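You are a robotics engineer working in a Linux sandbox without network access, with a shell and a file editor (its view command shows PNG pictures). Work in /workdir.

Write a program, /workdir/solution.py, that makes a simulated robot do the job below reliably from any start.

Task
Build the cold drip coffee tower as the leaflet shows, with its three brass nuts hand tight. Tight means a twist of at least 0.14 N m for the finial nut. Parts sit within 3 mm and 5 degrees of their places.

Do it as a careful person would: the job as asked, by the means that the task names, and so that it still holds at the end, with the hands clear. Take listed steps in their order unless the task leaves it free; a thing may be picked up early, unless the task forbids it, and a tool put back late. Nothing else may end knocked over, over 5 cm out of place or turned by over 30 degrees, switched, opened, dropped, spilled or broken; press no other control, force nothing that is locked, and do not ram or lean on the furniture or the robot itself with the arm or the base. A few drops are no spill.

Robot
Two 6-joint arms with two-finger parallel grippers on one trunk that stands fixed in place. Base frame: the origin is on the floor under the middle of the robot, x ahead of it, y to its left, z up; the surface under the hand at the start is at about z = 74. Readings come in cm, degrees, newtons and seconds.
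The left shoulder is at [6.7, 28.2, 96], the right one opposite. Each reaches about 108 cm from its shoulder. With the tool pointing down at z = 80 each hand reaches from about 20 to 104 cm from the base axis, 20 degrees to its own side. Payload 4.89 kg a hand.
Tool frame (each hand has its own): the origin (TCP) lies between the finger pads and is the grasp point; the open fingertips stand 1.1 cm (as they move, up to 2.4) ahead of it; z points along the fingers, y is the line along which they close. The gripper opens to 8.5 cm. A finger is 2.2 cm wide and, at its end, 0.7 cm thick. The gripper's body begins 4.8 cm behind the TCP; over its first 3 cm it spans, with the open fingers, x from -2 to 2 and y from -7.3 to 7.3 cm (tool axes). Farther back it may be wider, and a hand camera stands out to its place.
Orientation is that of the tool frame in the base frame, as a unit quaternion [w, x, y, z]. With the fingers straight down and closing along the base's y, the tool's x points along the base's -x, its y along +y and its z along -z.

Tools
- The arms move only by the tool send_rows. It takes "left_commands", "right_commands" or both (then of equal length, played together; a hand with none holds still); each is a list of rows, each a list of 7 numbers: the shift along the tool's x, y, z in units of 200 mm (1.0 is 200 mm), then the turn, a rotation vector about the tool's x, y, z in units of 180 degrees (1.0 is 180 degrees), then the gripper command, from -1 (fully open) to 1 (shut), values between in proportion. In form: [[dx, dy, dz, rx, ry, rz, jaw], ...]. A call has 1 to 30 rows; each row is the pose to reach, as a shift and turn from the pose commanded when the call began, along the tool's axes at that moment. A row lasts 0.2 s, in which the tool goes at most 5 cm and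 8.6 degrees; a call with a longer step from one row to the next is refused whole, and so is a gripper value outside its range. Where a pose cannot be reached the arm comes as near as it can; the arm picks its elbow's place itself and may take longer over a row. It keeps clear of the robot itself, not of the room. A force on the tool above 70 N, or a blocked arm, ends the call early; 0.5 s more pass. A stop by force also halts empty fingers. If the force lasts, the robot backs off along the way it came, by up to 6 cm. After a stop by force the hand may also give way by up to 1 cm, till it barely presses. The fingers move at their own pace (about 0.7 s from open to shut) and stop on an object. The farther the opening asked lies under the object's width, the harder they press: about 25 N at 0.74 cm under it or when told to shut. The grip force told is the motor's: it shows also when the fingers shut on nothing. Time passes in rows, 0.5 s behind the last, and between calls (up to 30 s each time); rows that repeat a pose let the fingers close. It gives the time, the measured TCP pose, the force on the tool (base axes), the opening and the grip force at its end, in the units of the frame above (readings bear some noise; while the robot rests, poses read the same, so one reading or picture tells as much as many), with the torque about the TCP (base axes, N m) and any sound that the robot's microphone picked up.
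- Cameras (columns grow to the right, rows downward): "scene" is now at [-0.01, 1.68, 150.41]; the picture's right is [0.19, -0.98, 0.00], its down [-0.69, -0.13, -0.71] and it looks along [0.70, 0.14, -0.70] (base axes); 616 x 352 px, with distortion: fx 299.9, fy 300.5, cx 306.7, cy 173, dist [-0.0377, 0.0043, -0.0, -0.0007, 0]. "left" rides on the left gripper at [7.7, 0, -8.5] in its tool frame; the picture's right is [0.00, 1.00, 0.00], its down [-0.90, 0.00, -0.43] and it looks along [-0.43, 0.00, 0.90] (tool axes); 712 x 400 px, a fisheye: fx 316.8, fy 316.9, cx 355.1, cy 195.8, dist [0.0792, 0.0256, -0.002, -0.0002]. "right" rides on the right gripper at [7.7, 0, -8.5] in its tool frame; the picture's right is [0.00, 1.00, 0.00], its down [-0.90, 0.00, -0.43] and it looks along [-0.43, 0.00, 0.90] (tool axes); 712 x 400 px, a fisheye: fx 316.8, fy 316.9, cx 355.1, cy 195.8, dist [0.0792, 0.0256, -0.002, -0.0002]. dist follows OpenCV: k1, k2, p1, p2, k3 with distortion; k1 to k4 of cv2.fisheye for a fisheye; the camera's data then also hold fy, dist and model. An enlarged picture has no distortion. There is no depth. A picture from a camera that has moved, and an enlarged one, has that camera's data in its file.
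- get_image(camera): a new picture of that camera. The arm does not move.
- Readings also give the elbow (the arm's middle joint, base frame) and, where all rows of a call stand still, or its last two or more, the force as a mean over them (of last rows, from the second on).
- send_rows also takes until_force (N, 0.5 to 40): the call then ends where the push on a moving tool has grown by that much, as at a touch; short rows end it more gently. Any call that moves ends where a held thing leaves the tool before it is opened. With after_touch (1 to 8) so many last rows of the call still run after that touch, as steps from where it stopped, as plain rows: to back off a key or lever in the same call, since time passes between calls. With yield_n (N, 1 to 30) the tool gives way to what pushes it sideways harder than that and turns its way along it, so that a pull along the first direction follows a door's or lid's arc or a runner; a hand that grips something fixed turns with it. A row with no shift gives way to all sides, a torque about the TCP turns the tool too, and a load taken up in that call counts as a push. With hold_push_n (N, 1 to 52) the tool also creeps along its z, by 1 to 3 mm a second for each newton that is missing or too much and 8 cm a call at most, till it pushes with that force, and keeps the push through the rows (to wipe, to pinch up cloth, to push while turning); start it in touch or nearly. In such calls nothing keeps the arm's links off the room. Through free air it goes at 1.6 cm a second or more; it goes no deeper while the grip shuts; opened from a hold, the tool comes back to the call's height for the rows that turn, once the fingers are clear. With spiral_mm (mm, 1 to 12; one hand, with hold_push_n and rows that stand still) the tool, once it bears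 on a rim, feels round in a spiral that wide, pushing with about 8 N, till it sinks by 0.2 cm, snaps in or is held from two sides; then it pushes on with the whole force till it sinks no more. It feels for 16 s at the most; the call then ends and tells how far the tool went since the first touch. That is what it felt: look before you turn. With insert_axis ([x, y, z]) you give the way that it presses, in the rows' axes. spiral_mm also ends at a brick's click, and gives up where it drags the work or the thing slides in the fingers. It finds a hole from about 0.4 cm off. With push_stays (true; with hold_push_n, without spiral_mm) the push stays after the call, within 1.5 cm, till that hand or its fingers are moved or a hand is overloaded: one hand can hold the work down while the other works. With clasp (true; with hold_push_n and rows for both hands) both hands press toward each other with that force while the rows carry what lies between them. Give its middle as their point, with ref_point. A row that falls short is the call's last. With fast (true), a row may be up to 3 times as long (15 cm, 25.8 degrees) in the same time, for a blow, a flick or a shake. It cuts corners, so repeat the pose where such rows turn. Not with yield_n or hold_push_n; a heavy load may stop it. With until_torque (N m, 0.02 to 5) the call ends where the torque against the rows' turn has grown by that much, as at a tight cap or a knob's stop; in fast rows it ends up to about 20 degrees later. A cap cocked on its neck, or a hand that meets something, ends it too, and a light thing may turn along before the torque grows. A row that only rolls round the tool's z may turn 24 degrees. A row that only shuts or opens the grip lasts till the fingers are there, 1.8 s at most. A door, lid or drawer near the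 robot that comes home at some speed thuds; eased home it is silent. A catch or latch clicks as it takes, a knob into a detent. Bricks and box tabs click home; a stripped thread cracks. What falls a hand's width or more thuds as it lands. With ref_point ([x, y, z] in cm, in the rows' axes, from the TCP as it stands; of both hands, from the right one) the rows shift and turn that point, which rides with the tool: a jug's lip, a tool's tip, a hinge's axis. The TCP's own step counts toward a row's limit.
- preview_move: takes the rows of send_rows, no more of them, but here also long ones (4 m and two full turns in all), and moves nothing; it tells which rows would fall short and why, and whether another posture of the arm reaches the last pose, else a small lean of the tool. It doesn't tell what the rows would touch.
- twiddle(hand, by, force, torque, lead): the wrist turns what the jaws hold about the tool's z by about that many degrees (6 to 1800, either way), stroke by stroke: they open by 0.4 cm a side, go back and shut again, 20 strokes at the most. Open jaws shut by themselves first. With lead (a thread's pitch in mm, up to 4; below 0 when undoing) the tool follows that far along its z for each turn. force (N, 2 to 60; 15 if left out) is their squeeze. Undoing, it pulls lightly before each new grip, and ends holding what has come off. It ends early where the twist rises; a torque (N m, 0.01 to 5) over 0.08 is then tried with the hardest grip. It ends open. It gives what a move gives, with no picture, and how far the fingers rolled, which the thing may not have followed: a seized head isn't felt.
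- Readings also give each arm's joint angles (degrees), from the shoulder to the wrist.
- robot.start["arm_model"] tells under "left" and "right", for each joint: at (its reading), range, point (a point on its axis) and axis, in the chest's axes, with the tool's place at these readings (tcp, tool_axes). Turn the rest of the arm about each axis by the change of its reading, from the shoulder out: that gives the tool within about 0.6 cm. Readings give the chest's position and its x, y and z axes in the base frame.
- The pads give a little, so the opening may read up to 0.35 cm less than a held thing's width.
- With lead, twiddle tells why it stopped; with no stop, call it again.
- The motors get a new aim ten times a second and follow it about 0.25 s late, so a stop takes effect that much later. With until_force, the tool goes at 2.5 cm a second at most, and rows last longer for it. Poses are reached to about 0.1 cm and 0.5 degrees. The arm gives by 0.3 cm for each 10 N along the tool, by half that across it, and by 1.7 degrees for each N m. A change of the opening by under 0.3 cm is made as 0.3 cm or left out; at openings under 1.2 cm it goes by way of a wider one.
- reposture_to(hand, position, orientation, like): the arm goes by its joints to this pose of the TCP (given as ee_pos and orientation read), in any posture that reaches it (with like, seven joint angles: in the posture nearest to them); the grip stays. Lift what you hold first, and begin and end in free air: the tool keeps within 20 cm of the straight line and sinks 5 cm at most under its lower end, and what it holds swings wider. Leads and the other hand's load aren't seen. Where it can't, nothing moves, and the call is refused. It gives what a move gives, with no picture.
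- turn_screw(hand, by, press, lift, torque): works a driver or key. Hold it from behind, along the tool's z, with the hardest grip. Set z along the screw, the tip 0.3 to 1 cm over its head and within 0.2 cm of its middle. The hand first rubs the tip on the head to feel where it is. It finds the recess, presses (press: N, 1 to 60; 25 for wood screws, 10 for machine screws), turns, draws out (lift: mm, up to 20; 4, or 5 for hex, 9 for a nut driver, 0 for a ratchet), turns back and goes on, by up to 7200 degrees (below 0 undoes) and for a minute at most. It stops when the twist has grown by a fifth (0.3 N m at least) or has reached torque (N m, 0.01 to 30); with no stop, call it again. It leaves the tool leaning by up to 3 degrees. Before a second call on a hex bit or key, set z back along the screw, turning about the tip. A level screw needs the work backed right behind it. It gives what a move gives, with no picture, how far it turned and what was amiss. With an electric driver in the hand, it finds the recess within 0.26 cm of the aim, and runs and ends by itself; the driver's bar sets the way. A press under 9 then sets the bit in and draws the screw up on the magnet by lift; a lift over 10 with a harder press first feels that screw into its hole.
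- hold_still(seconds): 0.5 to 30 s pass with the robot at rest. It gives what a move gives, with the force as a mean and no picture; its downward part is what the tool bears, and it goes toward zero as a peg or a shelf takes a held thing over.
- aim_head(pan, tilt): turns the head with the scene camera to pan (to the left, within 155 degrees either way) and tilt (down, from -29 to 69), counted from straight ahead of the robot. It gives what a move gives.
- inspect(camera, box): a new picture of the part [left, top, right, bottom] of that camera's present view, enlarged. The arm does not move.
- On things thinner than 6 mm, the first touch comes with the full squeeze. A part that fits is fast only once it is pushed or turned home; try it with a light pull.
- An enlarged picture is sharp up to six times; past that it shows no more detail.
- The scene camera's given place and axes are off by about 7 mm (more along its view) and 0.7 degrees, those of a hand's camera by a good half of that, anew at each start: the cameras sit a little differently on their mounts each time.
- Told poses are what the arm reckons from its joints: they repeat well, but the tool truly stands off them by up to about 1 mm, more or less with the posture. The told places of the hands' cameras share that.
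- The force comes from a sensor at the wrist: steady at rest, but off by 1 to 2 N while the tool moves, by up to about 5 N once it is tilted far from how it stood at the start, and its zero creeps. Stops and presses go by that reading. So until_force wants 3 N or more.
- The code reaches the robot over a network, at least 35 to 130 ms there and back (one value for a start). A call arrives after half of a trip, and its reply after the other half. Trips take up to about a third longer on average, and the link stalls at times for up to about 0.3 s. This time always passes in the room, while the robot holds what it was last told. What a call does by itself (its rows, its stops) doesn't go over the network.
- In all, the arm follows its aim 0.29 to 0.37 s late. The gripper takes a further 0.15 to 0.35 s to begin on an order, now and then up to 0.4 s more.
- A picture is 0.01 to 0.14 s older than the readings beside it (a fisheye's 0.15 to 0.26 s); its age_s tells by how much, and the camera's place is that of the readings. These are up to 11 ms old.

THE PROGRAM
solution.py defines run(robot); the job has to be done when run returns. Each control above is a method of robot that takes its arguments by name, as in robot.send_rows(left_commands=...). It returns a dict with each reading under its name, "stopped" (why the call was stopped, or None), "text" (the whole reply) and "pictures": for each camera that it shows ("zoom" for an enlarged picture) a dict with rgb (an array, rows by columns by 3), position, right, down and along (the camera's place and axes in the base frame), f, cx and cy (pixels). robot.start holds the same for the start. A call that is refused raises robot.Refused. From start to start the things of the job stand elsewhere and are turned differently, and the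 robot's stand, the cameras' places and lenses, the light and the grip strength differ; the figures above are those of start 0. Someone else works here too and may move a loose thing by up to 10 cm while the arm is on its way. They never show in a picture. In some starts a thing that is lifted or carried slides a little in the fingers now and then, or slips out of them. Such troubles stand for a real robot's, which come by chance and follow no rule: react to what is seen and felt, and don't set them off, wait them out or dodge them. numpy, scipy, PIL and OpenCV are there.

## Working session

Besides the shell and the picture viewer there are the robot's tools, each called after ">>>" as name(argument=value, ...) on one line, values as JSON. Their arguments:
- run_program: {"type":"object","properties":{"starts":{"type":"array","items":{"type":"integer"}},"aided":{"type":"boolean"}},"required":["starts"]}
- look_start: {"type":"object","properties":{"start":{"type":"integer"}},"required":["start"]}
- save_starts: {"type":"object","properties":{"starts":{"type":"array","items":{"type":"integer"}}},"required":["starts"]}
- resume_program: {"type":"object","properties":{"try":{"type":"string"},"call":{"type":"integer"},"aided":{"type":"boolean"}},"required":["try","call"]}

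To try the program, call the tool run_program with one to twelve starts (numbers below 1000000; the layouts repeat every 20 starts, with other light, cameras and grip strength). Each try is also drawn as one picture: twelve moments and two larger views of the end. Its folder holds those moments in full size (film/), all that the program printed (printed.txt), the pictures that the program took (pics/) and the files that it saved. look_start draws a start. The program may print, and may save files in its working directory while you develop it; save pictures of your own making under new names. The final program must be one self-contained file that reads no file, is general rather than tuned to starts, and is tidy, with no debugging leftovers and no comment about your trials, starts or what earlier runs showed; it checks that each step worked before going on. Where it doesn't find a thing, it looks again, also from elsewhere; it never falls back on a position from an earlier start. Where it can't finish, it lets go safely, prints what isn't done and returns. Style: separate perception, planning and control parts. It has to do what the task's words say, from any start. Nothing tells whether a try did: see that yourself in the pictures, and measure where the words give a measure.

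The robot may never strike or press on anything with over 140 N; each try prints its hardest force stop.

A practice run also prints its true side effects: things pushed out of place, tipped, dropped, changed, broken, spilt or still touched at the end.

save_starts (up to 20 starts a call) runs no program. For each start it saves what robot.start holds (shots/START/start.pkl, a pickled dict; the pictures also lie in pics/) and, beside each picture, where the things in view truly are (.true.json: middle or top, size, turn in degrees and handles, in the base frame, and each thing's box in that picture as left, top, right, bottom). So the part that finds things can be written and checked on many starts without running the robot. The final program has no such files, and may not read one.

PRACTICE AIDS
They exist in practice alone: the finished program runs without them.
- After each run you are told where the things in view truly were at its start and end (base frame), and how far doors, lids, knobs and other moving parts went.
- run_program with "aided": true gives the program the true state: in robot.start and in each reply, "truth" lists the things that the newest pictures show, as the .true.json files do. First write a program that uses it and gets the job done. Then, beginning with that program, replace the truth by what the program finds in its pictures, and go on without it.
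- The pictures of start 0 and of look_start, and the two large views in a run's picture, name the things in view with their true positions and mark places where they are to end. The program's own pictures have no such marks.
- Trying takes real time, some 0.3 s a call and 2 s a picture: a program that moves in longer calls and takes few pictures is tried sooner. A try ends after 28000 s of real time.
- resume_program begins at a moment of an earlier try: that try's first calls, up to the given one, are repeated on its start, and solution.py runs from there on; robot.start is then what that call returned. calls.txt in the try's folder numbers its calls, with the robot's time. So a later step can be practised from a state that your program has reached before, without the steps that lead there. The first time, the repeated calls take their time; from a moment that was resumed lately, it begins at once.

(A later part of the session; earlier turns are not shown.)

```bash
cd /workdir; cat dev/src/15_solids.py dev/src/20_camera.py
```

```text
def box(width, depth, low, high, at=np.eye(4), bore=-99.0):
    """A solid: its frame, its half sizes, its corner radius, its heights and the radius of its bore."""
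    return at, (width / 2, depth / 2, 0.0, low, high, bore)


def drum(radius, low, high, bore=-99.0):
    return np.eye(4), (0.0, 0.0, radius, low, high, bore)


SOLIDS = {
    "rack": [box(15.6, 11, 0, 1), box(11.4, 7, 1, 2.5)],
    "foot": [box(16, 14.6, 0, 2, FOOT_MIDDLE), drum(4.2, 2, 2.5)] + [box(1, 1, 2, 3.5, post) for post in POSTS],
    "shelf": [box(14.4, 13, 0, 1.2, SHELF_MIDDLE, bore=2.07)],
    "long column": [box(2, 2, 0, 11.8), box(1, 1, 11.8, 14.5)],
    "studded column": [box(2, 2, 0, 10), box(1, 1, 10, 11.2), drum(0.3, 11.2, 12.4)],
    "carafe": [drum(3.8, 0, 3.8), drum(3.3, 3.8, 5), drum(2.6, 5, 8)],
    "funnel": [drum(2.7, 0, 2)],
    "filter holder": [drum(3, 0, 1.9), drum(3, 1.9, 3.1, bore=2.65)],
    "filter disc": [drum(2.57, 0, 0.4), drum(0.6, 0.4, 2.2)],
    "barrel": [drum(2.6, 0, 5.8)],
    "spreader": [drum(2.7, 0, 1.7)],
    "nut": [drum(1.1, 0, 2.6)],
    "valve": [drum(2.5, 0, 1.8), drum(2.25, 1.8, 3.4)],
    "water glass": [drum(2.95, 0, 9)],
    "lid": [drum(2.95, 0, 1.4), drum(0.8, 1.4, 2.8)],
}
ANGULAR = ("foot", "shelf", "rack", "long column", "studded column")


def height_of(kind):
    return max(size[4] for _, size in SOLIDS[kind])


def radius_of(kind):
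    return max(math.hypot(size[0], size[1]) + size[2] + apart(at, np.eye(4)) for at, size in SOLIDS[kind])


@dataclass(eq=False)
class Thing:
    kind: str
    pose: np.ndarray
    score: float = 1.0
    built_in: bool = False

    def gaps(self, points, level=False):
        """How far points lie outside the thing, or outside its footprint if level."""
        gaps = np.full(points.shape[:-1], np.inf)
        local = carry(inverse(self.pose), points)
        for at, (half_x, half_y, radius, low, high, bore) in SOLIDS[self.kind]:
            x, y, z = np.moveaxis(carry(inverse(at), local), -1, 0)
            x, y = np.abs(x) - half_x, np.abs(y) - half_y
            side = np.hypot(np.maximum(x, 0), np.maximum(y, 0)) + np.minimum(np.maximum(x, y), 0) - radius
            if not level:
                side = np.maximum(side, bore - np.hypot(local[..., 0], local[..., 1]))
                end = np.maximum(low - z, z - high)
                side = np.hypot(np.maximum(side, 0), np.maximum(end, 0)) + np.minimum(np.maximum(side, end), 0)
            gaps = np.minimum(gaps, side)
        return gaps

    def outline(self, count=60):
        """Points spread over the thing's edges."""
        return carry(self.pose, thinned(SHAPES[self.kind].edges, count)[:, :3])


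# ======================================================================================
# Perception
# ======================================================================================

# A tone is log green, log red over green and log blue over green, each less that of the table.
# Each material has its mean tone, and its spreads in lightness, in saturation and in hue.
TONES = {
    TABLE: ((-0.04, 0.003, -0.002), (0.18, 0.03, 0.02)),
    BLACK: ((-1.3, 0.0, 0.035), (0.7, 0.06, 0.05)),
    WALNUT: ((-1.0, 0.22, -0.13), (0.7, 0.17, 0.05)),
    BEECH: ((-0.45, 0.21, -0.3), (0.4, 0.17, 0.05)),
    BRASS: ((-0.5, 0.25, -0.85), (0.9, 0.5, 0.1)),
    AMBER: ((-0.72, 0.3, -0.27), (0.28, 0.2, 0.05)),
    GLASS: ((-0.27, -0.055, -0.015), (0.22, 0.036, 0.03)),
    STEEL: ((-0.25, 0.01, -0.012), (0.4, 0.04, 0.025)),
    CHINA: ((0.05, 0.012, -0.018), (0.12, 0.02, 0.015)),
}


def hidden(points, eye, triangles):
    """Which of the points lie behind a triangle, seen from the eye."""
    corners = np.swapaxes(triangles - eye, 1, 2)
    corners = corners[np.abs(np.linalg.det(corners)) > 1e-5]
    if not len(corners) or not len(points):
        return np.zeros(len(points), bool)
    solve = np.linalg.inv(corners).astype(np.float32)
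    rays = (points - eye).astype(np.float32)
    a, b, c = (rays @ solve[:, k].T for k in range(3))
    reach = np.linalg.norm(rays, axis=1, keepdims=True)
    return ((a >= 0) & (b >= 0) & (c >= 0) & (a + b + c > reach / (reach - 0.07))).any(1)


def seen_edges(shape, eye, screens=()):
    """The edge rows that show from the eye: outlines and sharp edges that nothing covers."""
    edges = shape.edges
    view = eye - edges[:, :3]
    first, second = (edges[:, 6:9] * view).sum(1) > 0, (edges[:, 9:12] * view).sum(1) > 0
    edges = edges[(first != second) | (first & (edges[:, 12] > 0))]
    return edges[~hidden(edges[:, :3], eye, np.concatenate([shape.triangles, *screens]))]


def seen_faces(shape, eye, count):
    """So many face rows that show from the eye, spread evenly over the picture of the shape."""
    faces = shape.faces
    areas = faces[:, 7] * np.maximum((faces[:, 3:6] * unit(eye - faces[:, :3])).sum(1), 0)
    areas[areas > 0] *= ~hidden(faces[areas > 0, :3], eye, shape.triangles)
    areas *= np.where(faces[:, 6] == BRASS, 3, 1)
    return faces[np.searchsorted(np.cumsum(areas), (np.arange(count) + 0.5) / count * areas.sum())]


def sample(image, pixels):
    return cv2.remap(image, pixels.astype(np.float32), None, cv2.INTER_LINEAR)


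def camera_pose(picture):
    pose = shift(*picture["position"])
    pose[:3, :3] = np.column_stack([picture[axis] for axis in ("right", "down", "along")])
    return pose


class View:
    """An enlarged picture from a hand camera, with the tool's pose when it was taken."""

    def __init__(self, picture, tool, opening, mount=np.eye(4)):
        rgb = np.asarray(picture["rgb"], np.float32)
        self.size = rgb.shape[1::-1]
        self.smooth = cv2.GaussianBlur(rgb, (0, 0), 1.1)
        self.focal, self.centre = picture["f"], np.array([picture["cx"], picture["cy"]], float)
        self.told, self.tool = camera_pose(picture), tool
        self.remount(mount)
        self.clear = self.past_fingers(opening)

    def reduced(self, factor):
        """The same view with so many times fewer pixels a side."""
        small = copy.copy(self)
        small.__dict__ = {key: value for key, value in vars(self).items() if key not in ("tones", "likeness", "ridges")}
        small.smaller, small.size = {}, tuple(round(side / factor) for side in self.size)
        scale = small.size[0] / self.size[0]
        small.smooth = cv2.GaussianBlur(cv2.resize(self.smooth, small.size, interpolation=cv2.INTER_AREA), (0, 0), 0.8)
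        small.clear = cv2.resize(self.clear, small.size, interpolation=cv2.INTER_AREA)
        small.focal, small.centre = self.focal * scale, (self.centre + 0.5) * scale - 0.5
        small.tones = cv2.resize(self.tones, small.size, interpolation=cv2.INTER_AREA)
        return small

    def scale_at(self, point):
        """Pixels for each cm at a point."""
        return self.focal / np.linalg.norm(point - self.eye)

    def at_scale(self, scale, point):
        factor = round(2 * self.scale_at(point) / scale) / 2
        if factor > 1 and factor not in self.smaller:
            self.smaller[factor] = self.reduced(factor)
        return self.smaller.get(factor, self)

    def remount(self, mount):
        """Allows for the camera sitting off its told place by this pose, in the tool's frame."""
        self.pose = self.tool @ mount @ inverse(self.tool) @ self.told
        self.eye = place_of(self.pose)
        self.smaller = {}

    def pixels(self, points):
        local = (points - self.eye) @ self.pose[:3, :3]
        return local[..., :2] / np.maximum(local[..., 2:], 1e-3) * self.focal + self.centre

    def past_fingers(self, opening):
        """A map that is 1 where the fingers leave the picture free."""
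        clear = np.zeros(self.size[::-1], np.uint8)
        clear[3:-3, 3:-3] = 1
        pad, tip = opening / 2, finger_reach(opening)
        for side in (-1, 1):
            corners = [(x, side * y, z) for x in (-1.25, 1.25) for y, z in (
                (pad - 0.08, tip + 0.1), (pad + 1.3, tip + 0.1), (pad - 0.08, -3), (pad + 3.3, -3))]
            outline = self.pixels(carry(self.tool, np.array(corners))).astype(np.int32)
            cv2.fillConvexPoly(clear, cv2.convexHull(outline), 0)
        return clear.astype(np.float32)

    def shows(self, points):
        return sample(self.clear, self.pixels(points)[None])[0] > 0.5 if len(points) else np.zeros(0, bool)

    @cached_property
    def tones(self):
        logs = np.log(self.smooth + 4)
        tones = np.dstack([logs[..., 1], logs[..., 0] - logs[..., 1], logs[..., 2] - logs[..., 1]])
        small = cv2.resize(tones, None, fx=1 / 8, fy=1 / 8, interpolation=cv2.INTER_AREA)
        table = np.median(small[small[..., 0] >= np.percentile(small[..., 0], 75)], axis=0)
        for _ in range(2):
            plain = ((small - table)[..., 0] > -0.35) & (np.abs(small - table)[..., 1:].max(-1) < 0.05)
            sums = cv2.GaussianBlur(np.dstack([small * plain[..., None], plain]), (0, 0), 7)
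            table = (sums[..., :3] + 0.01 * table) / (sums[..., 3:] + 0.01)
        return tones - cv2.resize(table, self.size)

    @cached_property
    def likeness(self):
        """For each material, a map from 0 to 1 of how much each pixel looks like it."""
        maps = {}
        for material, (mean, spreads) in TONES.items():
            a, b = unit(np.array(mean[1:]))
            axes = np.array([[1, 0, 0], [0, a, b], [0, -b, a]]) / np.array(spreads)[:, None]
            misses = cv2.transform(self.tones, np.c_[axes, -axes @ mean])
            maps[material] = self.clear / (1 + cv2.transform(misses * misses, np.ones((1, 3))) ** 2)
        return maps

    @cached_property
    def ridges(self):
        """A map of the edges, each as the cosine and sine of twice its normal's angle."""
        logs = np.log(self.smooth + 20)
        dx, dy = cv2.Sobel(logs, -1, 1, 0, scale=1 / 8), cv2.Sobel(logs, -1, 0, 1, scale=1 / 8)
        double = np.dstack([(dx * dx - dy * dy).mean(2), (2 * dx * dy).mean(2)])
        strength = np.sqrt(np.linalg.norm(double, axis=2, keepdims=True))
        around = cv2.GaussianBlur(strength, (0, 0), 2.5)[..., None]
        crest = np.clip(1.6 * (strength - 0.7 * around) / (around + 0.009), 0, 1)
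        ridges = double / (strength ** 2 + 1e-9) * crest * self.clear[..., None]
        return 1.3 * cv2.GaussianBlur(ridges, (0, 0), 1.0)

    def traced(self, points, poses):
        """The pixels of a shape's points at each of a stack of poses."""
        cameras = (inverse(self.pose) @ poses)[:, :3].astype(np.float32)
        local = cameras.reshape(-1, 4) @ np.c_[points, np.ones(len(points))].T.astype(np.float32)
        x, y, z = np.moveaxis(local.reshape(len(poses), 3, -1), 1, 0)
        scale = np.float32(self.focal) / np.maximum(z, 1e-3)
        return np.stack([x * scale + float(self.centre[0]), y * scale + float(self.centre[1])], -1)

    def colour_match(self, faces, poses):
        """How well the faces' materials fit the picture at each pose, and the share of them in view."""
        pixels = self.traced(faces[:, :3], poses)
        fit = sum(sample(self.likeness[material], pixels[:, faces[:, 6] == material]).sum(1)
                  for material in np.unique(faces[:, 6])) / len(faces)
        in_view = sample(self.clear, pixels).mean(1)
        return fit / np.maximum(in_view, 0.5), in_view

    def edge_match(self, edges, poses):
        """How well the edges fit the picture at each pose."""
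        pixels = self.traced(edges[:, :3], poses)
        dx, dy = np.moveaxis(self.traced(edges[:, :3] + 0.05 * edges[:, 3:6], poses) - pixels, -1, 0)
        ridge = sample(self.ridges, pixels)
        along = (ridge[..., 0] * (dy * dy - dx * dx) - ridge[..., 1] * 2 * dx * dy) / (dx * dx + dy * dy + 1e-9)
        return np.maximum(along.mean(1), 0) / np.maximum(sample(self.clear, pixels).mean(1), 0.5)

    def match(self, edges, faces, poses):
        """How well edges and faces together fit the picture at each pose, and the share in view."""
        colour, in_view = self.colour_match(faces, poses)
        return self.edge_match(edges, poses) * (0.15 + colour), in_view

    def normals(self, points, directions):
        along = unit(self.pixels(points + 0.01 * directions) - self.pixels(points))
        return np.c_[-along[:, 1], along[:, 0]]

    def nearest_edges(self, pixels, normals, window):
        """For each pixel, the way along its normal to the likeliest edge, or NaN if none shows."""
        offsets = np.arange(-window - 2, window + 3)
        along = np.c_[normals[:, 1], -normals[:, 0]]
        lines = []
        for side in (-2.0, 0.0, 2.0):
            grid = (pixels + side * along)[:, None] + offsets[:, None] * normals[:, None]
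            lines.append(cv2.remap(self.smooth, grid.astype(np.float32), None, cv2.INTER_LINEAR,
                                   borderMode=cv2.BORDER_REPLICATE))
        profile = sum(lines) / 3
        slope = np.linalg.norm(profile[:, 2:] - profile[:, :-2], axis=2) / 2
        sideways = np.linalg.norm(lines[2] - lines[0], axis=2)[:, 2:-2] / 4
        before, here, after = slope[:, :-2], slope[:, 1:-1], slope[:, 2:]
        peaks = (here >= before) & (here > after) & (here > 1.2) & (here > 1.8 * sideways)
        merit = peaks * here / (here + 4) * np.exp(-0.5 * (offsets[2:-2] / (0.6 * window)) ** 2)
        rows, best = np.arange(len(pixels)), merit.argmax(1)
        a, b, c = before[rows, best], here[rows, best], after[rows, best]
        found = offsets[2:-2][best] + 0.5 * (a - c) / np.minimum(a - 2 * b + c, -1e-6)
        return np.where(merit[rows, best] > 0, found, np.nan)


def adjust(scene, spreads, windows, values=None, doubt=0.01):
    """Finds the values for which the edges of shapes lie on the edges in pictures.

    scene(values) lists (view, shape, pose, screens). The spreads tell how far each value is
    expected from zero, and the doubt how far a whole picture may mislead. The windows are the
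    search widths of the rounds. Returns the values and the share of the edges that were found.
    """
    spreads = np.array(spreads, float)
    values, share = np.zeros(len(spreads)) if values is None else np.array(values, float), 0.0
    for window in windows:
        matches, worths, shown = [], [], 0
        for view, shape, pose, screens in scene(values):
            back, scale = inverse(pose), view.scale_at(place_of(pose))
            edges = seen_edges(shape, carry(back, view.eye[None])[0], [carry(back, s) for s in screens])
            edges = edges[view.shows(carry(pose, edges[:, :3]))]
            points = carry(pose, edges[:, :3])
            pixels, normals = view.pixels(points), view.normals(points, edges[:, 3:6] @ pose[:3, :3].T)
            offsets = view.nearest_edges(pixels, normals, max(2, round(window * scale))) if len(edges) else np.zeros(0)
            good = ~np.isnan(offsets)
            matches.append((edges[good, :3], normals[good], (pixels * normals).sum(1)[good] + offsets[good], scale))
            worths.append(np.full(good.sum(), 1 / max(len(edges), 40)))
            shown += len(edges)

        def misses(trial):
            return np.concatenate([((view.pixels(carry(pose, points)) * normals).sum(1) - aims) / scale
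                                   for (view, _, pose, _), (points, normals, aims, scale) in zip(scene(trial), matches)])

        miss = misses(values)
        if len(miss) < 8:
            return values, 0.0
        slopes = np.column_stack([(misses(values + 1e-3 * row) - miss) / 1e-3 for row in np.eye(len(values))])
        change = np.zeros(len(values))
        for _ in range(6):
            rest = miss + slopes @ change
            width = max(0.02, 1.2 * np.median(np.abs(rest)))
            weights = np.concatenate(worths) / doubt ** 2 / (1 + (rest / width) ** 2)
            normal = slopes.T @ (slopes * weights[:, None]) + np.diag(spreads ** -2)
            change = -np.linalg.solve(normal, slopes.T @ (weights * miss) + values / spreads ** 2)
        values = values + change
        share = (np.abs(miss + slopes @ change) < 0.04).sum() / max(shown, 40)
    return values, share
```

```bash
cd /workdir; cat dev/src/30_find.py dev/src/35_measure.py
```

```text
LARGE_STOCK = ("foot", "rack", "shelf", "shelf")
SMALL_STOCK = ("carafe", "funnel", "filter holder", "filter disc", "barrel", "spreader", "nut", "nut", "nut",
               "valve", "water glass", "lid")
REST_HEIGHT = 1.4
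WORK_AREA = (np.array([52.0, -62.0]), np.array([124.0, 84.0]))
LEAST_SCORE = 0.13


def pose_grid(xs, ys, z=0.0):
    return (shifts(0, xs)[:, None] @ shifts(1, ys)) @ shift(z=z)


def in_batches(function, poses, size=4000):
    return np.concatenate([function(poses[k:k + size]) for k in range(0, len(poses), size)])


def summits(scores, width, least):
    """Where a map is highest within so many cells."""
    return (scores >= cv2.dilate(scores, np.ones((width, width)))) & (scores > least)


def alike(poses, pose):
    return (np.linalg.norm(place_of(poses) - place_of(pose), axis=-1) < 1.8) & (poses[..., :3, 0] @ pose[:3, 0] > 0.9)


def guesses(view, kind, area):
    """The likeliest standing poses of a kind of thing in an area of the table, by one picture."""
    shape, overhead, angular = SHAPES[kind], np.array([0.0, 0.0, 45.0]), kind in ANGULAR
    edges, faces = thinned(seen_edges(shape, overhead), 90 if angular else 48), seen_faces(shape, overhead, 20)
    grid = pose_grid(*(np.arange(low, high, 0.6 if angular else 0.3) for low, high in zip(*area)),
                     TABLE_Z + (REST_HEIGHT - 0.3 if kind == "shelf" else 0))
    view = view.at_scale(5 if angular else 10, np.r_[view.eye[:2], TABLE_Z])
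    worth = sample(view.clear, view.pixels(place_of(grid))) > 0.5
    if angular and worth.any():
        colour = np.zeros(worth.shape, np.float32)
        colours = in_batches(lambda poses: view.colour_match(faces, poses)[0],
                             combined(grid[worth], turns(2, np.arange(0, 360, 45))))
        colour[worth] = colours.reshape(-1, 8).max(1)
        worth &= cv2.dilate(summits(colour, 13, 0.25).astype(np.uint8), np.ones((11, 11))) > 0
    if not worth.any():
        return []
    poses = combined(grid[worth], turns(2, np.arange(0, 360, 5 if angular else 360)))
    scores = in_batches(lambda poses: view.match(edges, faces, poses)[0], poses)
    found = []
    while len(found) < (10 if angular else 6) and scores.max() > 0.07:
        best = poses[scores.argmax()]
        found.append(Thing(kind, best, scores.max()))
        scores[alike(poses, best)] = 0
    return found


def rating(view, kind, poses, screens=()):
    """How well a kind of thing fits a picture at each of some near poses, and the share in view."""
    back = inverse(poses[len(poses) // 2])
    eye = carry(back, view.eye[None])[0]
    edges = thinned(seen_edges(SHAPES[kind], eye, [carry(back, screen) for screen in screens]), 160)
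    if len(edges) < 10:
        return np.zeros((2, len(poses)))
    return np.array(view.match(edges, seen_faces(SHAPES[kind], eye, 40), poses))


def weighed(views, kind, pose, slack):
    """The best pose near a guess by every picture that shows it, each allowed to be off by the slack."""
    offsets, yaws = np.arange(-7, 8) * 0.14, (-4, -2, 0, 2, 4) if kind in ANGULAR else (0,)
    poses = pose @ combined(shifts(0, offsets), shifts(1, offsets), turns(2, yaws))
    width = 2 * round(slack / 0.14) + 1
    scores, weights = np.zeros(len(poses)), 0.1
    for view in views:
        if view.shows(carry(pose, thinned(SHAPES[kind].faces, 20)[:, :3])).mean() > 0.4:
            score, in_view = rating(view.at_scale(10, place_of(pose)), kind, poses)
            slackened = cv2.dilate(score.reshape(len(offsets), len(offsets), -1), np.ones((width, width)))
            scores += in_view.mean() ** 2 * (0.8 * slackened.ravel() + 0.2 * score)
            weights += in_view.mean() ** 2
    return Thing(kind, poses[scores.argmax()], scores.max() / weights)


def sightings(views, kind, area=WORK_AREA, slack=0.14):
    """Every place in an area of the table where a kind of thing may stand, best first."""
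    kept = []
    for guess in sorted((g for view in views for g in guesses(view, kind, area)), key=lambda g: -g.score):
        if len(kept) < 16 and not any(alike(guess.pose, other.pose) for other in kept):
            kept.append(guess)
    if kind == "shelf":
        found = [leaning(views, weighed(views, kind, guess.pose, 0.5)) for guess in kept]
    else:
        found = [weighed(views, kind, guess.pose, slack) for guess in kept]
    return sorted((thing for thing in found if thing.score > LEAST_SCORE), key=lambda thing: -thing.score)


def leaning(views, shelf):
    """A shelf with its height and tilt fitted too: it may lie on a rest, off it or half on it."""
    views = [view for view in views if view.shows(shelf.outline()).mean() > 0.5]
    if shelf.score < 0.2 or not views:
        return shelf
    values, _ = adjust(lambda values: [(view, SHAPES["shelf"], shelf.pose @ step(values), ()) for view in views],
                       [0.6, 0.6, 0.8, 6, 6, 3], (0.9, 0.7, 0.5, 0.35, 0.25))
    pose = shelf.pose @ step(values)
    scores = [rating(view.at_scale(10, place_of(pose)), "shelf", pose[None])[0, 0] for view in views]
    return Thing("shelf", pose, float(np.mean(scores)))


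def overlap(first, second):
    """Whether two things would have to stand in one another."""
    return min(first.gaps(second.outline(), level=True).min(), second.gaps(first.outline(), level=True).min(),
               first.gaps(place_of(second.pose)[None], level=True)[0]) < -0.8


def large_things(views, slack=0.14):
    """The foot, the rack and the shelves, as far as the pictures show them."""
    found = []
    for kind in dict.fromkeys(LARGE_STOCK):
        for thing in sightings(views, kind, slack=slack):
            wanted = sum(other.kind == kind for other in found) < LARGE_STOCK.count(kind)
            if wanted and not any(overlap(thing, other) for other in found):
                found.append(thing)
    return found


def small_things(views, kinds, known, area=WORK_AREA):
    """Shares out the likely places among so many round parts, clear of the known things."""
    places = []
    for thing in sorted((thing for kind in set(kinds) for thing in sightings(views, kind, area)),
                        key=lambda thing: -thing.score):
        if not any(overlap(thing, other) for other in known):
            place = next((place for place in places if overlap(next(iter(place.values())), thing)), None)
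            if place is None:
                places.append({thing.kind: thing})
            else:
                place.setdefault(thing.kind, thing)
    scores = np.array([[place[kind].score if kind in place else 0 for place in places] for kind in kinds])
    return [places[j][kinds[i]] for i, j in zip(*linear_sum_assignment(-scores)) if scores[i, j]]


def columns_on(rack):
    return [Thing(kind, rack.pose @ seat) for kind, seat in RACK_SEATS]


class TableMap:
    """Where the table top is, and where low clutter such as the shelves' rests lies on it."""

    CELL = 0.4

    def __init__(self, views, things):
        self.points = place_of(pose_grid(*(np.arange(a, b, self.CELL) for a, b in zip(*WORK_AREA)), TABLE_Z))
        plain, wooden, other = sum(self.votes(view, things) for view in views)
        bare = cv2.morphologyEx((plain > wooden + other).astype(np.uint8), cv2.MORPH_OPEN, np.ones((5, 5)))
        _, labels, stats, _ = cv2.connectedComponentsWithStats(bare)
        wide = np.isin(labels, 1 + np.flatnonzero(stats[1:, cv2.CC_STAT_AREA] > 1500))
        self.top = cv2.fillConvexPoly(np.zeros_like(bare), cv2.convexHull(cv2.findNonZero(wide.astype(np.uint8))), 1)
        self.inside = self.distances(self.top == 0)
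        self.clutter = cv2.morphologyEx(((wooden > plain) & (self.inside > 0.8)).astype(np.uint8),
                                        cv2.MORPH_OPEN, np.ones((2, 2))) > 0
        self.from_clutter = self.distances(self.clutter)

    def votes(self, view, things):
        open_view = view.clear.copy()
        for thing in things:
            hull = cv2.convexHull(view.pixels(thing.outline(300)).astype(np.int32))
            cv2.fillConvexPoly(open_view, hull, 0)
            cv2.polylines(open_view, [hull], True, 0, round(view.scale_at(place_of(thing.pose))))
        pixels = view.pixels(self.points)
        light, red, blue = np.moveaxis(sample(view.tones, pixels), -1, 0)
        plain, wooden = (light > -0.7) & (np.abs(red) < 0.07) & (np.abs(blue) < 0.1), red - blue > 0.25
        return np.array([plain, wooden, ~plain & ~wooden]) * (sample(open_view, pixels) > 0.5).astype(int)

    def distances(self, cells):
        return np.minimum(cv2.distanceTransform((~cells).astype(np.uint8), cv2.DIST_L2, 5), 999) * self.CELL

    def add_clutter(self, thing):
        """Counts the place of a shelf as taken by the rest that it hid."""
        self.clutter |= thing.gaps(self.points, level=True) < -0.5
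        self.from_clutter = self.distances(self.clutter)

    def read(self, values, points):
        cells = np.rint((points[..., :2] - WORK_AREA[0]) / self.CELL).astype(int)
        return values[np.clip(cells[..., 0], 0, len(values) - 1), np.clip(cells[..., 1], 0, values.shape[1] - 1)]


def screens_of(things):
    return [carry(thing.pose, SHAPES[thing.kind].triangles) for thing in things]


def lattice(*axes):
    """Every row of one value from each axis."""
    return np.stack(np.meshgrid(*axes, indexing="ij"), -1).reshape(-1, len(axes))


def either_way(reach, pace):
    return np.arange(-round(reach / pace), round(reach / pace) + 1) * pace


def edge_scores(view, kind, likely, poses, scale, screens=()):
    """How well a kind of thing's edges fit a picture at some poses near a likely one."""
    back = inverse(likely)
    edges = seen_edges(SHAPES[kind], carry(back, view.eye[None])[0], [carry(back, screen) for screen in screens])
    edges = thinned(edges[view.shows(carry(likely, edges[:, :3]))], 240)
    if len(edges) < 10:
        return np.zeros(len(poses))
    small = view.at_scale(scale, place_of(likely))
    return in_batches(lambda some: small.edge_match(edges, some), poses)


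def standing(view, thing, within, screens=()):
    """Where a thing that is expected within so many cm of its pose really stands."""
    pose, angular = thing.pose, thing.kind in ANGULAR
    stages = [(within, 0.12, 6, 1.5)] * (within > 0.3) + [(min(within, 0.25), 0.05, 1.5, 0.5)]
    for reach, pace, swing, notch in stages:
        x, y, yaw = lattice(either_way(reach, pace), either_way(reach, pace), either_way(swing * angular, notch)).T
        poses = pose @ shifts(0, x) @ shifts(1, y) @ turns(2, yaw)
        scores = edge_scores(view, thing.kind, pose, poses, 1.5 / pace, screens)
        pose = poses[np.argmax(scores * (1 - 0.15 * (x * x + y * y) / reach ** 2))]
    loose = thing.kind == "shelf" and not thing.built_in
    spreads = [0.2, 0.2, *((0.2, 2, 2) if loose else (0.01, 0.01, 0.01)), 2 if angular else 0.01]
    values, share = adjust(lambda values: [(view, SHAPES[thing.kind], pose @ step(values), screens)],
                           spreads, (0.2, 0.12) * loose + (0.08, 0.05))
    return Thing(thing.kind, pose @ step(values), share)


def in_the_fingers(view, kind, grip):
    """How a part really sits in the fingers; grip is its expected pose in the tool's frame.

    It may sit a little aside or turned, and it may have slid down.
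    """
    pads = view.tool @ shift(z=1.2)
    hold = inverse(pads) @ view.tool @ grip
    x, tilt, sunk = lattice(either_way(0.25, 0.05), either_way(4, 1), np.arange(-0.1, 2.0, 0.05)).T
    poses = shifts(2, -sunk) @ pads @ shifts(0, x) @ turns(1, tilt) @ hold
    odds = 0.015 * (x / 0.1) ** 2 + 0.012 * tilt ** 2 + 0.08 * np.minimum(sunk / 0.2, 1) ** 2
    best = np.argmax(edge_scores(view, kind, view.tool @ grip, poses, 30) * np.exp(-odds))
    slid = shift(z=-sunk[best] * (sunk[best] > 0.12))
    values, share = adjust(lambda values: [(view, SHAPES[kind], shift(z=values[6]) @ slid @ pads @ step(values[:6]) @ hold, ())],
                           [0.08, 0.05, 0.01, 0.2, 0.8, 0.4, 0.05], (0.08, 0.05),
                           [x[best], 0, 0, 0, tilt[best], 0, -sunk[best] - slid[2, 3]])
    return Thing(kind, shift(z=values[6]) @ slid @ pads @ step(values[:6]) @ hold, share)


def camera_mount(views, foot, windows):
    """How a hand's camera sits off its told place, from its views of the foot; and the foot."""
    def mount(values):
        return shift(*CAMERA_PLACE) @ step(values[:6]) @ shift(*-CAMERA_PLACE)

    def scene(values):
        for view in views:
            view.remount(mount(values))
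        return [(view, SHAPES["foot"], foot.pose @ step(values[6:]), ()) for view in views]

    values, share = adjust(scene, [0.4, 0.4, 0.4, 0.5, 0.5, 0.5, 1, 1, 0.03, 0.03, 0.03, 3], windows)
    return mount(values), Thing("foot", foot.pose @ step(values[6:]), share)
```

```bash
cd /workdir; cat dev/src/40_arm.py dev/src/45_room.py dev/src/50_grasp.py
```

```text
# ======================================================================================
# Planning
# ======================================================================================

class Arm:
    """One arm with its elbow up. Its angles are heading, lean, elbow, wrist pitch, swing and roll."""

    UPPER, FORE, OFFSET, WRIST, HAND = 42.5, 39.2, 13.33, 10.0, 24.2
    LOW = np.array([-75, -40, 9, -100, -65, -172])
    HIGH = np.array([75, 105, 150, 60, 65, 172])

    def __init__(self, start, hand):
        self.inward = -1 if hand == "left" else 1
        shoulder = np.array(start["arm_model"][hand]["point"][0]) @ np.array(start["chest axes"])
        self.base = shift(*(shoulder + start["chest position"]))

    def angles(self, tools):
        """The angles for tool poses; NaN where a pose is out of reach."""
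        wrist = place_of(tools) - self.HAND * tools[..., :3, 2] - place_of(self.base)
        with np.errstate(invalid="ignore"):
            out = np.sqrt(wrist[..., 0] ** 2 + wrist[..., 1] ** 2 - self.OFFSET ** 2)
            heading = np.arctan2(wrist[..., 1], wrist[..., 0]) - np.arctan2(self.inward * self.OFFSET, out)
            local = turns(2, -np.degrees(heading)) @ tools
            pitch = np.arctan2(-local[..., 0, 2], -local[..., 2, 2])
            swing = np.arcsin(np.clip(local[..., 1, 2], -1, 1))
            roll = np.arctan2(-local[..., 1, 0], local[..., 1, 1])
            x, z = out - self.WRIST * np.cos(pitch), wrist[..., 2] + self.WRIST * np.sin(pitch)
            elbow = np.arccos((x * x + z * z - self.UPPER ** 2 - self.FORE ** 2) / (2 * self.UPPER * self.FORE))
            lean = np.arctan2(x, z) - np.arctan2(self.FORE * np.sin(elbow), self.UPPER + self.FORE * np.cos(elbow))
        return np.degrees(np.stack([heading, lean, elbow, pitch, swing, roll], -1))

    def allows(self, angles):
        return ((angles >= self.LOW) & (angles <= self.HIGH)).all(-1)

    def joints(self, angles):
        """The places of the elbow and of the wrist's three joints."""
        heading, lean, elbow, pitch = np.moveaxis(np.radians(angles[..., :4]), -1, 0)
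        zero = np.zeros_like(heading)
        first = self.UPPER * np.stack([np.sin(lean), zero, np.cos(lean)], -1)
        second = first + self.FORE * np.stack([np.sin(lean + elbow), zero, np.cos(lean + elbow)], -1)
        third = second + [0, self.inward * self.OFFSET, 0]
        fourth = third + self.WRIST * np.stack([np.cos(pitch), zero, -np.sin(pitch)], -1)
        return carry(self.base @ turns(2, angles[..., 0]), np.stack([first, second, third, fourth], -2))

    def tools(self, angles):
        poses = (turns(2, angles[..., 0]) @ turns(1, angles[..., 3]) @ turns(0, angles[..., 4])
                 @ turns(2, angles[..., 5]) @ pointing_down())
        poses[..., :3, 3] = self.joints(angles)[..., 3, :] + self.HAND * poses[..., :3, 2]
        return poses

    def reaches(self, tools):
        return self.allows(self.angles(tools))

    def link_spheres(self, angles):
        """Spheres (x, y, z, radius) that fill the forearm and the wrist."""
        elbow, first, second, third = np.moveaxis(self.joints(angles), -2, 0)
        points = [elbow + (first - elbow) * share for share in (0.2, 0.4, 0.55, 0.7, 0.85, 1)]
        points = np.stack(points + [(first + second) / 2, second, third], -2)
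        radii = np.broadcast_to([4.6, 4.6, 4.6, 4.6, 4.6, 5.8, 4.6, 5.8, 5.8], points.shape[:-1])
        return np.concatenate([points, radii[..., None]], -1)

    def line(self, start, goal):
        """Tool poses along the straight way."""
        count = int(np.linalg.norm(place_of(goal - start)) / 1.5) + 2
        return np.array([between(start, goal, share) for share in np.linspace(0, 1, count)])

    def sweep(self, start, goal):
        """Tool poses along the way on which every joint turns evenly."""
        first, last = self.angles(start), self.angles(goal)
        return self.tools(np.linspace(first, last, int(np.nan_to_num(np.abs(last - first)).max() / 1.5) + 2))

    def raised(self, tool, z):
        """The tool lifted to a height, and drawn toward the shoulder as far as that takes."""
        inward = np.r_[unit((place_of(self.base) - place_of(tool))[:2]), 0]
        poses = np.array([shift(*(pull * inward + UP * max(0, z - tool[2, 3]))) @ tool for pull in range(30)])
        return poses[np.argmax(self.reaches(poses))]


HOMES = {"left": shift(45, 50, 110) @ pointing_down(), "right": shift(45, -50, 110) @ pointing_down()}


class Room:
    """All that an arm has to keep clear of."""

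    def __init__(self, arms, things, table):
        self.arms, self.things, self.table = arms, things, table
        # Behind the farthest parts stands the leaflet; that side counts as a slope.
        self.ys = np.arange(-80.0, 100.0)
        self.back = np.full(len(self.ys), 98.0)
        for thing in things:
            x, y, _ = thing.outline().T
            aside = np.maximum(np.maximum(y.min() - self.ys, self.ys - y.max()) - 6, 0)
            self.back = np.maximum(self.back, x.max() + 2.5 - aside)

    def of_kind(self, kind, built_in=False):
        return [thing for thing in self.things if thing.kind == kind and thing.built_in == built_in]

    def loose_parts(self):
        return [thing for thing in self.things if not thing.built_in and thing.kind not in ("foot", "rack")]

    def imagined(self, without=(), added=()):
        room = copy.copy(self)
        room.things = [thing for thing in self.things if thing not in without] + list(added)
        return room

    def gaps(self, hand, tools, opening, carried=None, target=None):
        """The free room round each sphere of an arm, its hand and the points that it carries."""
        arm, other = self.arms[hand], HANDS[hand == "left"]
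        local = hand_spheres(opening)
        if carried is not None:
            local = np.r_[local, np.c_[carried, np.full(len(carried), 0.1)]]
        links = arm.link_spheres(arm.angles(tools))
        points = np.concatenate([carry(tools, local[:, :3]), links[..., :3]], -2)
        radii = np.r_[local[:, 3], links.reshape(-1, *links.shape[-2:])[0, :, 3]]
        x, y, z = np.moveaxis(points - UP * TABLE_Z, -1, 0)
        gaps = np.minimum(z, 0.87 * (np.interp(y, self.ys, self.back) + 0.55 * z - x))
        gaps = np.minimum(gaps, np.hypot(self.table.read(self.table.from_clutter, points),
                                         np.maximum(z - REST_HEIGHT, 0)))
        for *centre, radius in self.arms[other].link_spheres(self.arms[other].angles(HOMES[other]))[3:]:
            gaps = np.minimum(gaps, np.linalg.norm(points - centre, axis=-1) - radius - 4)
        for thing in self.things:
            off = np.linalg.norm(points[..., :2] - thing.pose[:2, 3], axis=-1) - radius_of(thing.kind)
            near = np.maximum(off, points[..., 2] - thing.pose[2, 3] - height_of(thing.kind)) < radii + 4
            if near.any():
                doubt = 0 if thing.built_in or thing is target else 0.3
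                gaps[near] = np.minimum(gaps[near], thing.gaps(points[near]) - doubt)
        return gaps - radii

    def effort(self, hand, tools, opening, target=None):
        """A cost for each row of tool poses; infinite if one is out of reach or touches something."""
        angles = self.arms[hand].angles(tools)
        possible = self.arms[hand].allows(angles).all(-1)
        costs = np.full(possible.shape, np.inf)
        if possible.any():
            gaps = self.gaps(hand, tools[possible], opening, target=target).min(1)
            heading, _, elbow, _, swing, roll = np.moveaxis(np.abs(angles[possible]).max(1), -1, 0)
            strain = (heading / 60) ** 2 + (swing / 45) ** 2 + (roll / 170) ** 2
            strain += np.maximum(35 - angles[possible][..., 2].min(1), 0) / 10
            tight = (np.maximum(1.6 - gaps, 0) ** 2).sum(1) * 0.4
            costs[possible] = np.where(gaps.min(1) > 0.08, strain + tight, np.inf)
        return costs

    def route(self, hand, start, goal, opening, carried=None):
        """Legs of tool poses that lead from start to goal over all that is in the way, or None."""
        arm, best, best_spare = self.arms[hand], None, -np.inf
        hanging = np.r_[hand_spheres(opening)[:, :3], np.zeros((0, 3)) if carried is None else carried]
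        depths = [pose[2, 3] - carry(pose, hanging)[:, 2].min() for pose in (start, goal)]
        for height in [0] * (apart(start, goal) < 6) + [11, 18, 25, 32, 39, 46]:
            over = [arm.raised(pose, TABLE_Z + height + depth) for pose, depth in zip((start, goal), depths)]
            legs = [arm.line(start, over[0]), arm.sweep(*over), arm.line(over[1], goal)]
            tools = np.concatenate(legs)
            if np.isnan(arm.angles(tools)).any():
                continue
            gaps = self.gaps(hand, tools, opening, carried)
            way = np.r_[0, np.cumsum(np.linalg.norm(np.diff(place_of(tools), axis=0), axis=1))][:, None]
            wanted = np.minimum(np.minimum(0.7 * gaps[0] + 0.1 * way, 0.7 * gaps[-1] + 0.1 * (way[-1] - way)), 2.5)
            spare = (gaps - wanted).min()
            if spare > -0.1:
                return legs
            if (gaps > np.minimum(np.minimum(gaps[0], gaps[-1]), 0.1) - 0.05).all() and spare > best_spare:
                best, best_spare = legs, spare
        return best

    def outlooks(self, hand, point, distance, pitches=(-12, 8, 28)):
        """Free tool poses from which a hand's camera sees a point past its open fingers."""
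        tools = np.array([shift(*point) @ pointing_down(yaw, pitch) @ turn(y=-12) @ shift(z=-distance) @ turn(y=12)
                          @ shift(*-CAMERA_PLACE) for pitch in pitches for yaw in range(0, 360, 30)])
        tools = tools[self.arms[hand].reaches(tools)]
        return tools[self.gaps(hand, tools, WIDE_OPEN).min(1) > 2.5] if len(tools) else tools


def diverse(tools, count):
    """So many of the tool poses, turned as differently as can be."""
    chosen = list(tools[:1])
    while len(chosen) < min(count, len(tools)):
        nearness = np.max([np.einsum("nij,ij->n", tools[:, :3, :3], tool[:3, :3]) for tool in chosen], 0)
        chosen.append(tools[nearness.argmin()])
    return chosen


# For each kind: its width between the pads, the height of the fingertips on it, the greatest pitch.
GRIPS = {
    "carafe": (5.2, 5.9, 52), "funnel": (5.4, 0.6, 45), "filter holder": (6.0, 1.65, 52),
    "filter disc": (1.2, 0.65, 45), "barrel": (5.2, 2.8, 52), "spreader": (5.4, 0.7, 45), "nut": (2.2, 0.35, 45),
    "valve": (4.5, 2.0, 52), "water glass": (5.9, 5.5, 52), "lid": (1.6, 1.6, 45),
    "long column": (2.0, 8.0, 30), "studded column": (2.0, 6.2, 30),
}
PITCHES = (0, 15, -15, 30, -30, 38, -38, 45, -45, 52, -52)
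SPARE_OPENING, RELEASE_OPENING = 1.4, 0.9


@dataclass
class Grasp:
    """The tool's pose in a part's frame, and what goes with it."""
    tool: np.ndarray
    width: float
    pitch: float
    back_off: float


@dataclass
class Move:
    """How a hand takes a thing to a seat. The spin is a turn of the thing that doesn't show."""
    thing: Thing
    hand: str
    grasp: Grasp
    spin: np.ndarray
    seat: np.ndarray
    cost: float


def pinch(frame, width, low, pitch, top):
    """A grasp across the frame's y, with the fingertips at the height low."""
    sine, cosine = abs(math.sin(math.radians(pitch))), math.cos(math.radians(pitch))
    tool = shift(z=low + 0.5 + 0.6 * (sine + cosine)) @ pointing_down(0, pitch) @ shift(z=1.1 - finger_reach(width))
    return Grasp(frame @ tool, width, pitch, max(7.0, top - low + 3))


def grasps_of(kind):
    if kind == "shelf":
        # One finger goes into the bore and the other outside an edge.
        return [pinch(turn(z=yaw) @ shift(y=(edge + 1.75) / 2) @ turn(z=flip), edge - 1.75, 0.2, pitch, 8)
                for yaw, edge in ((0, 8.05), (90, 7.2), (180, 4.95), (270, 7.2))
                for flip in (0, 180) for pitch in (0, 10, -10, 20, -20)]
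    width, low, steepest = GRIPS[kind]
    return [pinch(np.eye(4), width, low, pitch, height_of(kind)) for pitch in PITCHES if abs(pitch) <= steepest]


def spins_of(kind):
    return turns(2, np.arange(0, 360, 360 if kind == "shelf" else 90 if kind in ANGULAR else 10))


def first_lift(kind):
    """How far a thing has to go straight up: columns stand on pegs."""
    return 2.5 if kind.endswith("column") else 1.2


def hover_height(kind, depth=0.0):
    """How high over its seat a part is looked at, with the fingers clear of it afterwards."""
    low = GRIPS[kind][1] if kind in GRIPS else 0
    return max(depth + 4.0, height_of(kind) - low + 1.5)


def pick_efforts(room, hand, thing, grasp, spins):
    tools = thing.pose @ spins @ grasp.tool
    way_in = tools[:, None] @ shifts(2, -grasp.back_off * np.array([0, 0.12, 0.3, 0.6, 1]))
    lifted = shift(z=first_lift(thing.kind)) @ tools[:, None]
    return room.effort(hand, np.concatenate([way_in, lifted], 1), grasp.width + SPARE_OPENING, target=thing)


def place_efforts(room, way, seats, hover):
    way_in = shifts(2, hover * np.array([0, 0.15, 0.4, 0.7, 1])) @ (seats @ way.grasp.tool)[:, None]
    return room.imagined([way.thing]).effort(way.hand, way_in, way.grasp.width + RELEASE_OPENING)


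def ways_to_pick(room, thing, pitches=(-90, 90)):
    """For each hand and grasp that can take a thing, the best spin. The seat is left open."""
    spins = spins_of(thing.kind)
    for grasp, hand in itertools.product(grasps_of(thing.kind), HANDS):
        if pitches[0] <= grasp.pitch <= pitches[1]:
            costs = pick_efforts(room, hand, thing, grasp, spins) + abs(grasp.pitch) / 10 + (grasp.pitch > 30) * 3
            if np.isfinite(costs.min()):
                yield Move(thing, hand, grasp, spins[costs.argmin()], None, costs.min())


def can_pick(room, thing, pitches=(-90, 90)):
    return next(ways_to_pick(room, thing, pitches), None) is not None


def cheapest(moves):
    return min((move for move in moves if move and np.isfinite(move.cost)), key=lambda move: move.cost, default=None)


def completed(room, way, seat, hover):
    """A way to pick, with the best spin for setting the thing on a seat."""
    seats = seat @ spins_of(way.thing.kind)
    costs = way.cost + place_efforts(room, way, seats, hover)
    return replace(way, seat=seats[costs.argmin()], cost=costs.min())


def fitting_move(room, thing, seat, hover):
    """A move into the tower: nuts need an upright tool, and the camera has to see the seat."""
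    ways = ways_to_pick(room, thing, (0, 0) if thing.kind == "nut" else (-15, 30))
    return cheapest(completed(room, way, seat, hover) for way in ways)


def free_spots(room, thing, keep_off=()):
    """Places where a thing can stand on the bare table, the handiest first."""
    table, radius = room.table, radius_of(thing.kind)
    points = table.points[::6, ::6].reshape(-1, 3)
    gaps = np.minimum(table.read(table.inside, points) - 1, table.read(table.from_clutter, points))
    for other in room.things:
        if other is not thing:
            gaps = np.minimum(gaps, other.gaps(points, level=True) - (3 if other.kind == "foot" else 0))
    for pose in keep_off:
        gaps = np.minimum(gaps, np.linalg.norm(points - place_of(pose), axis=1) - radius_of("foot"))
    reach = np.array([np.linalg.norm((points - place_of(arm.base))[:, :2], axis=1) for arm in room.arms.values()])
    costs = (np.maximum(radius + 7 - gaps, 0) + np.maximum(reach.min(0) - 84, 0) + 0.15 * np.maximum(reach.max(0) - 88, 0)
             + 0.04 * np.linalg.norm(points - place_of(thing.pose), axis=1))
    order = [k for k in np.argsort(costs) if gaps[k] > radius + 1.5 and points[k, 0] + radius < 97]
    spots = []
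    for k in order:
        if len(spots) < 30 and all(np.linalg.norm(points[k] - spot) > 4 for spot in spots):
            spots.append(points[k])
    return [shift(*spot) for spot in spots]


def is_handy(room, thing):
    return can_pick(room, thing, (0, 0))


def parking_move(room, thing, useful=is_handy, keep_off=()):
    """A move to a free spot where useful(room, thing) holds afterwards, or None."""
    ways = sorted(ways_to_pick(room, thing), key=lambda way: way.cost)[:10]
    for spot in free_spots(room, thing, keep_off) if ways else ():
        for yaw in range(0, 360, 45 if thing.kind in ANGULAR else 360):
            move = cheapest(completed(room, way, spot @ turn(z=yaw), hover_height(thing.kind)) for way in ways)
            if move:
                parked = Thing(thing.kind, move.seat)
                if useful(room.imagined([thing], [parked]), parked):
                    return move
    return None


def barring(room, way):
    """The loose parts that keep the arm from picking in this way."""
    others = [part for part in room.loose_parts() if part is not way.thing]
    return [part for part in others if np.isinf(
        pick_efforts(room.imagined(others, [part]), way.hand, way.thing, way.grasp, way.spin[None])[0])]


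def freeing_move(room, thing, useful=is_handy, keep_off=()):
    """A move that parks a thing or, where the arm can't get at it, one of the parts in the way."""
    move = parking_move(room, thing, useful, keep_off)
    if move:
        return move
    ways = ways_to_pick(room.imagined([part for part in room.loose_parts() if part is not thing]), thing)
    for way in sorted(ways, key=lambda way: len(barring(room, way)) + 0.1 * way.cost):
        for part in barring(room, way):
            move = parking_move(room, part, lambda then, parked: is_handy(then, parked)
                                and parked not in barring(then, way), keep_off)
            if move:
                return move
    return None
```

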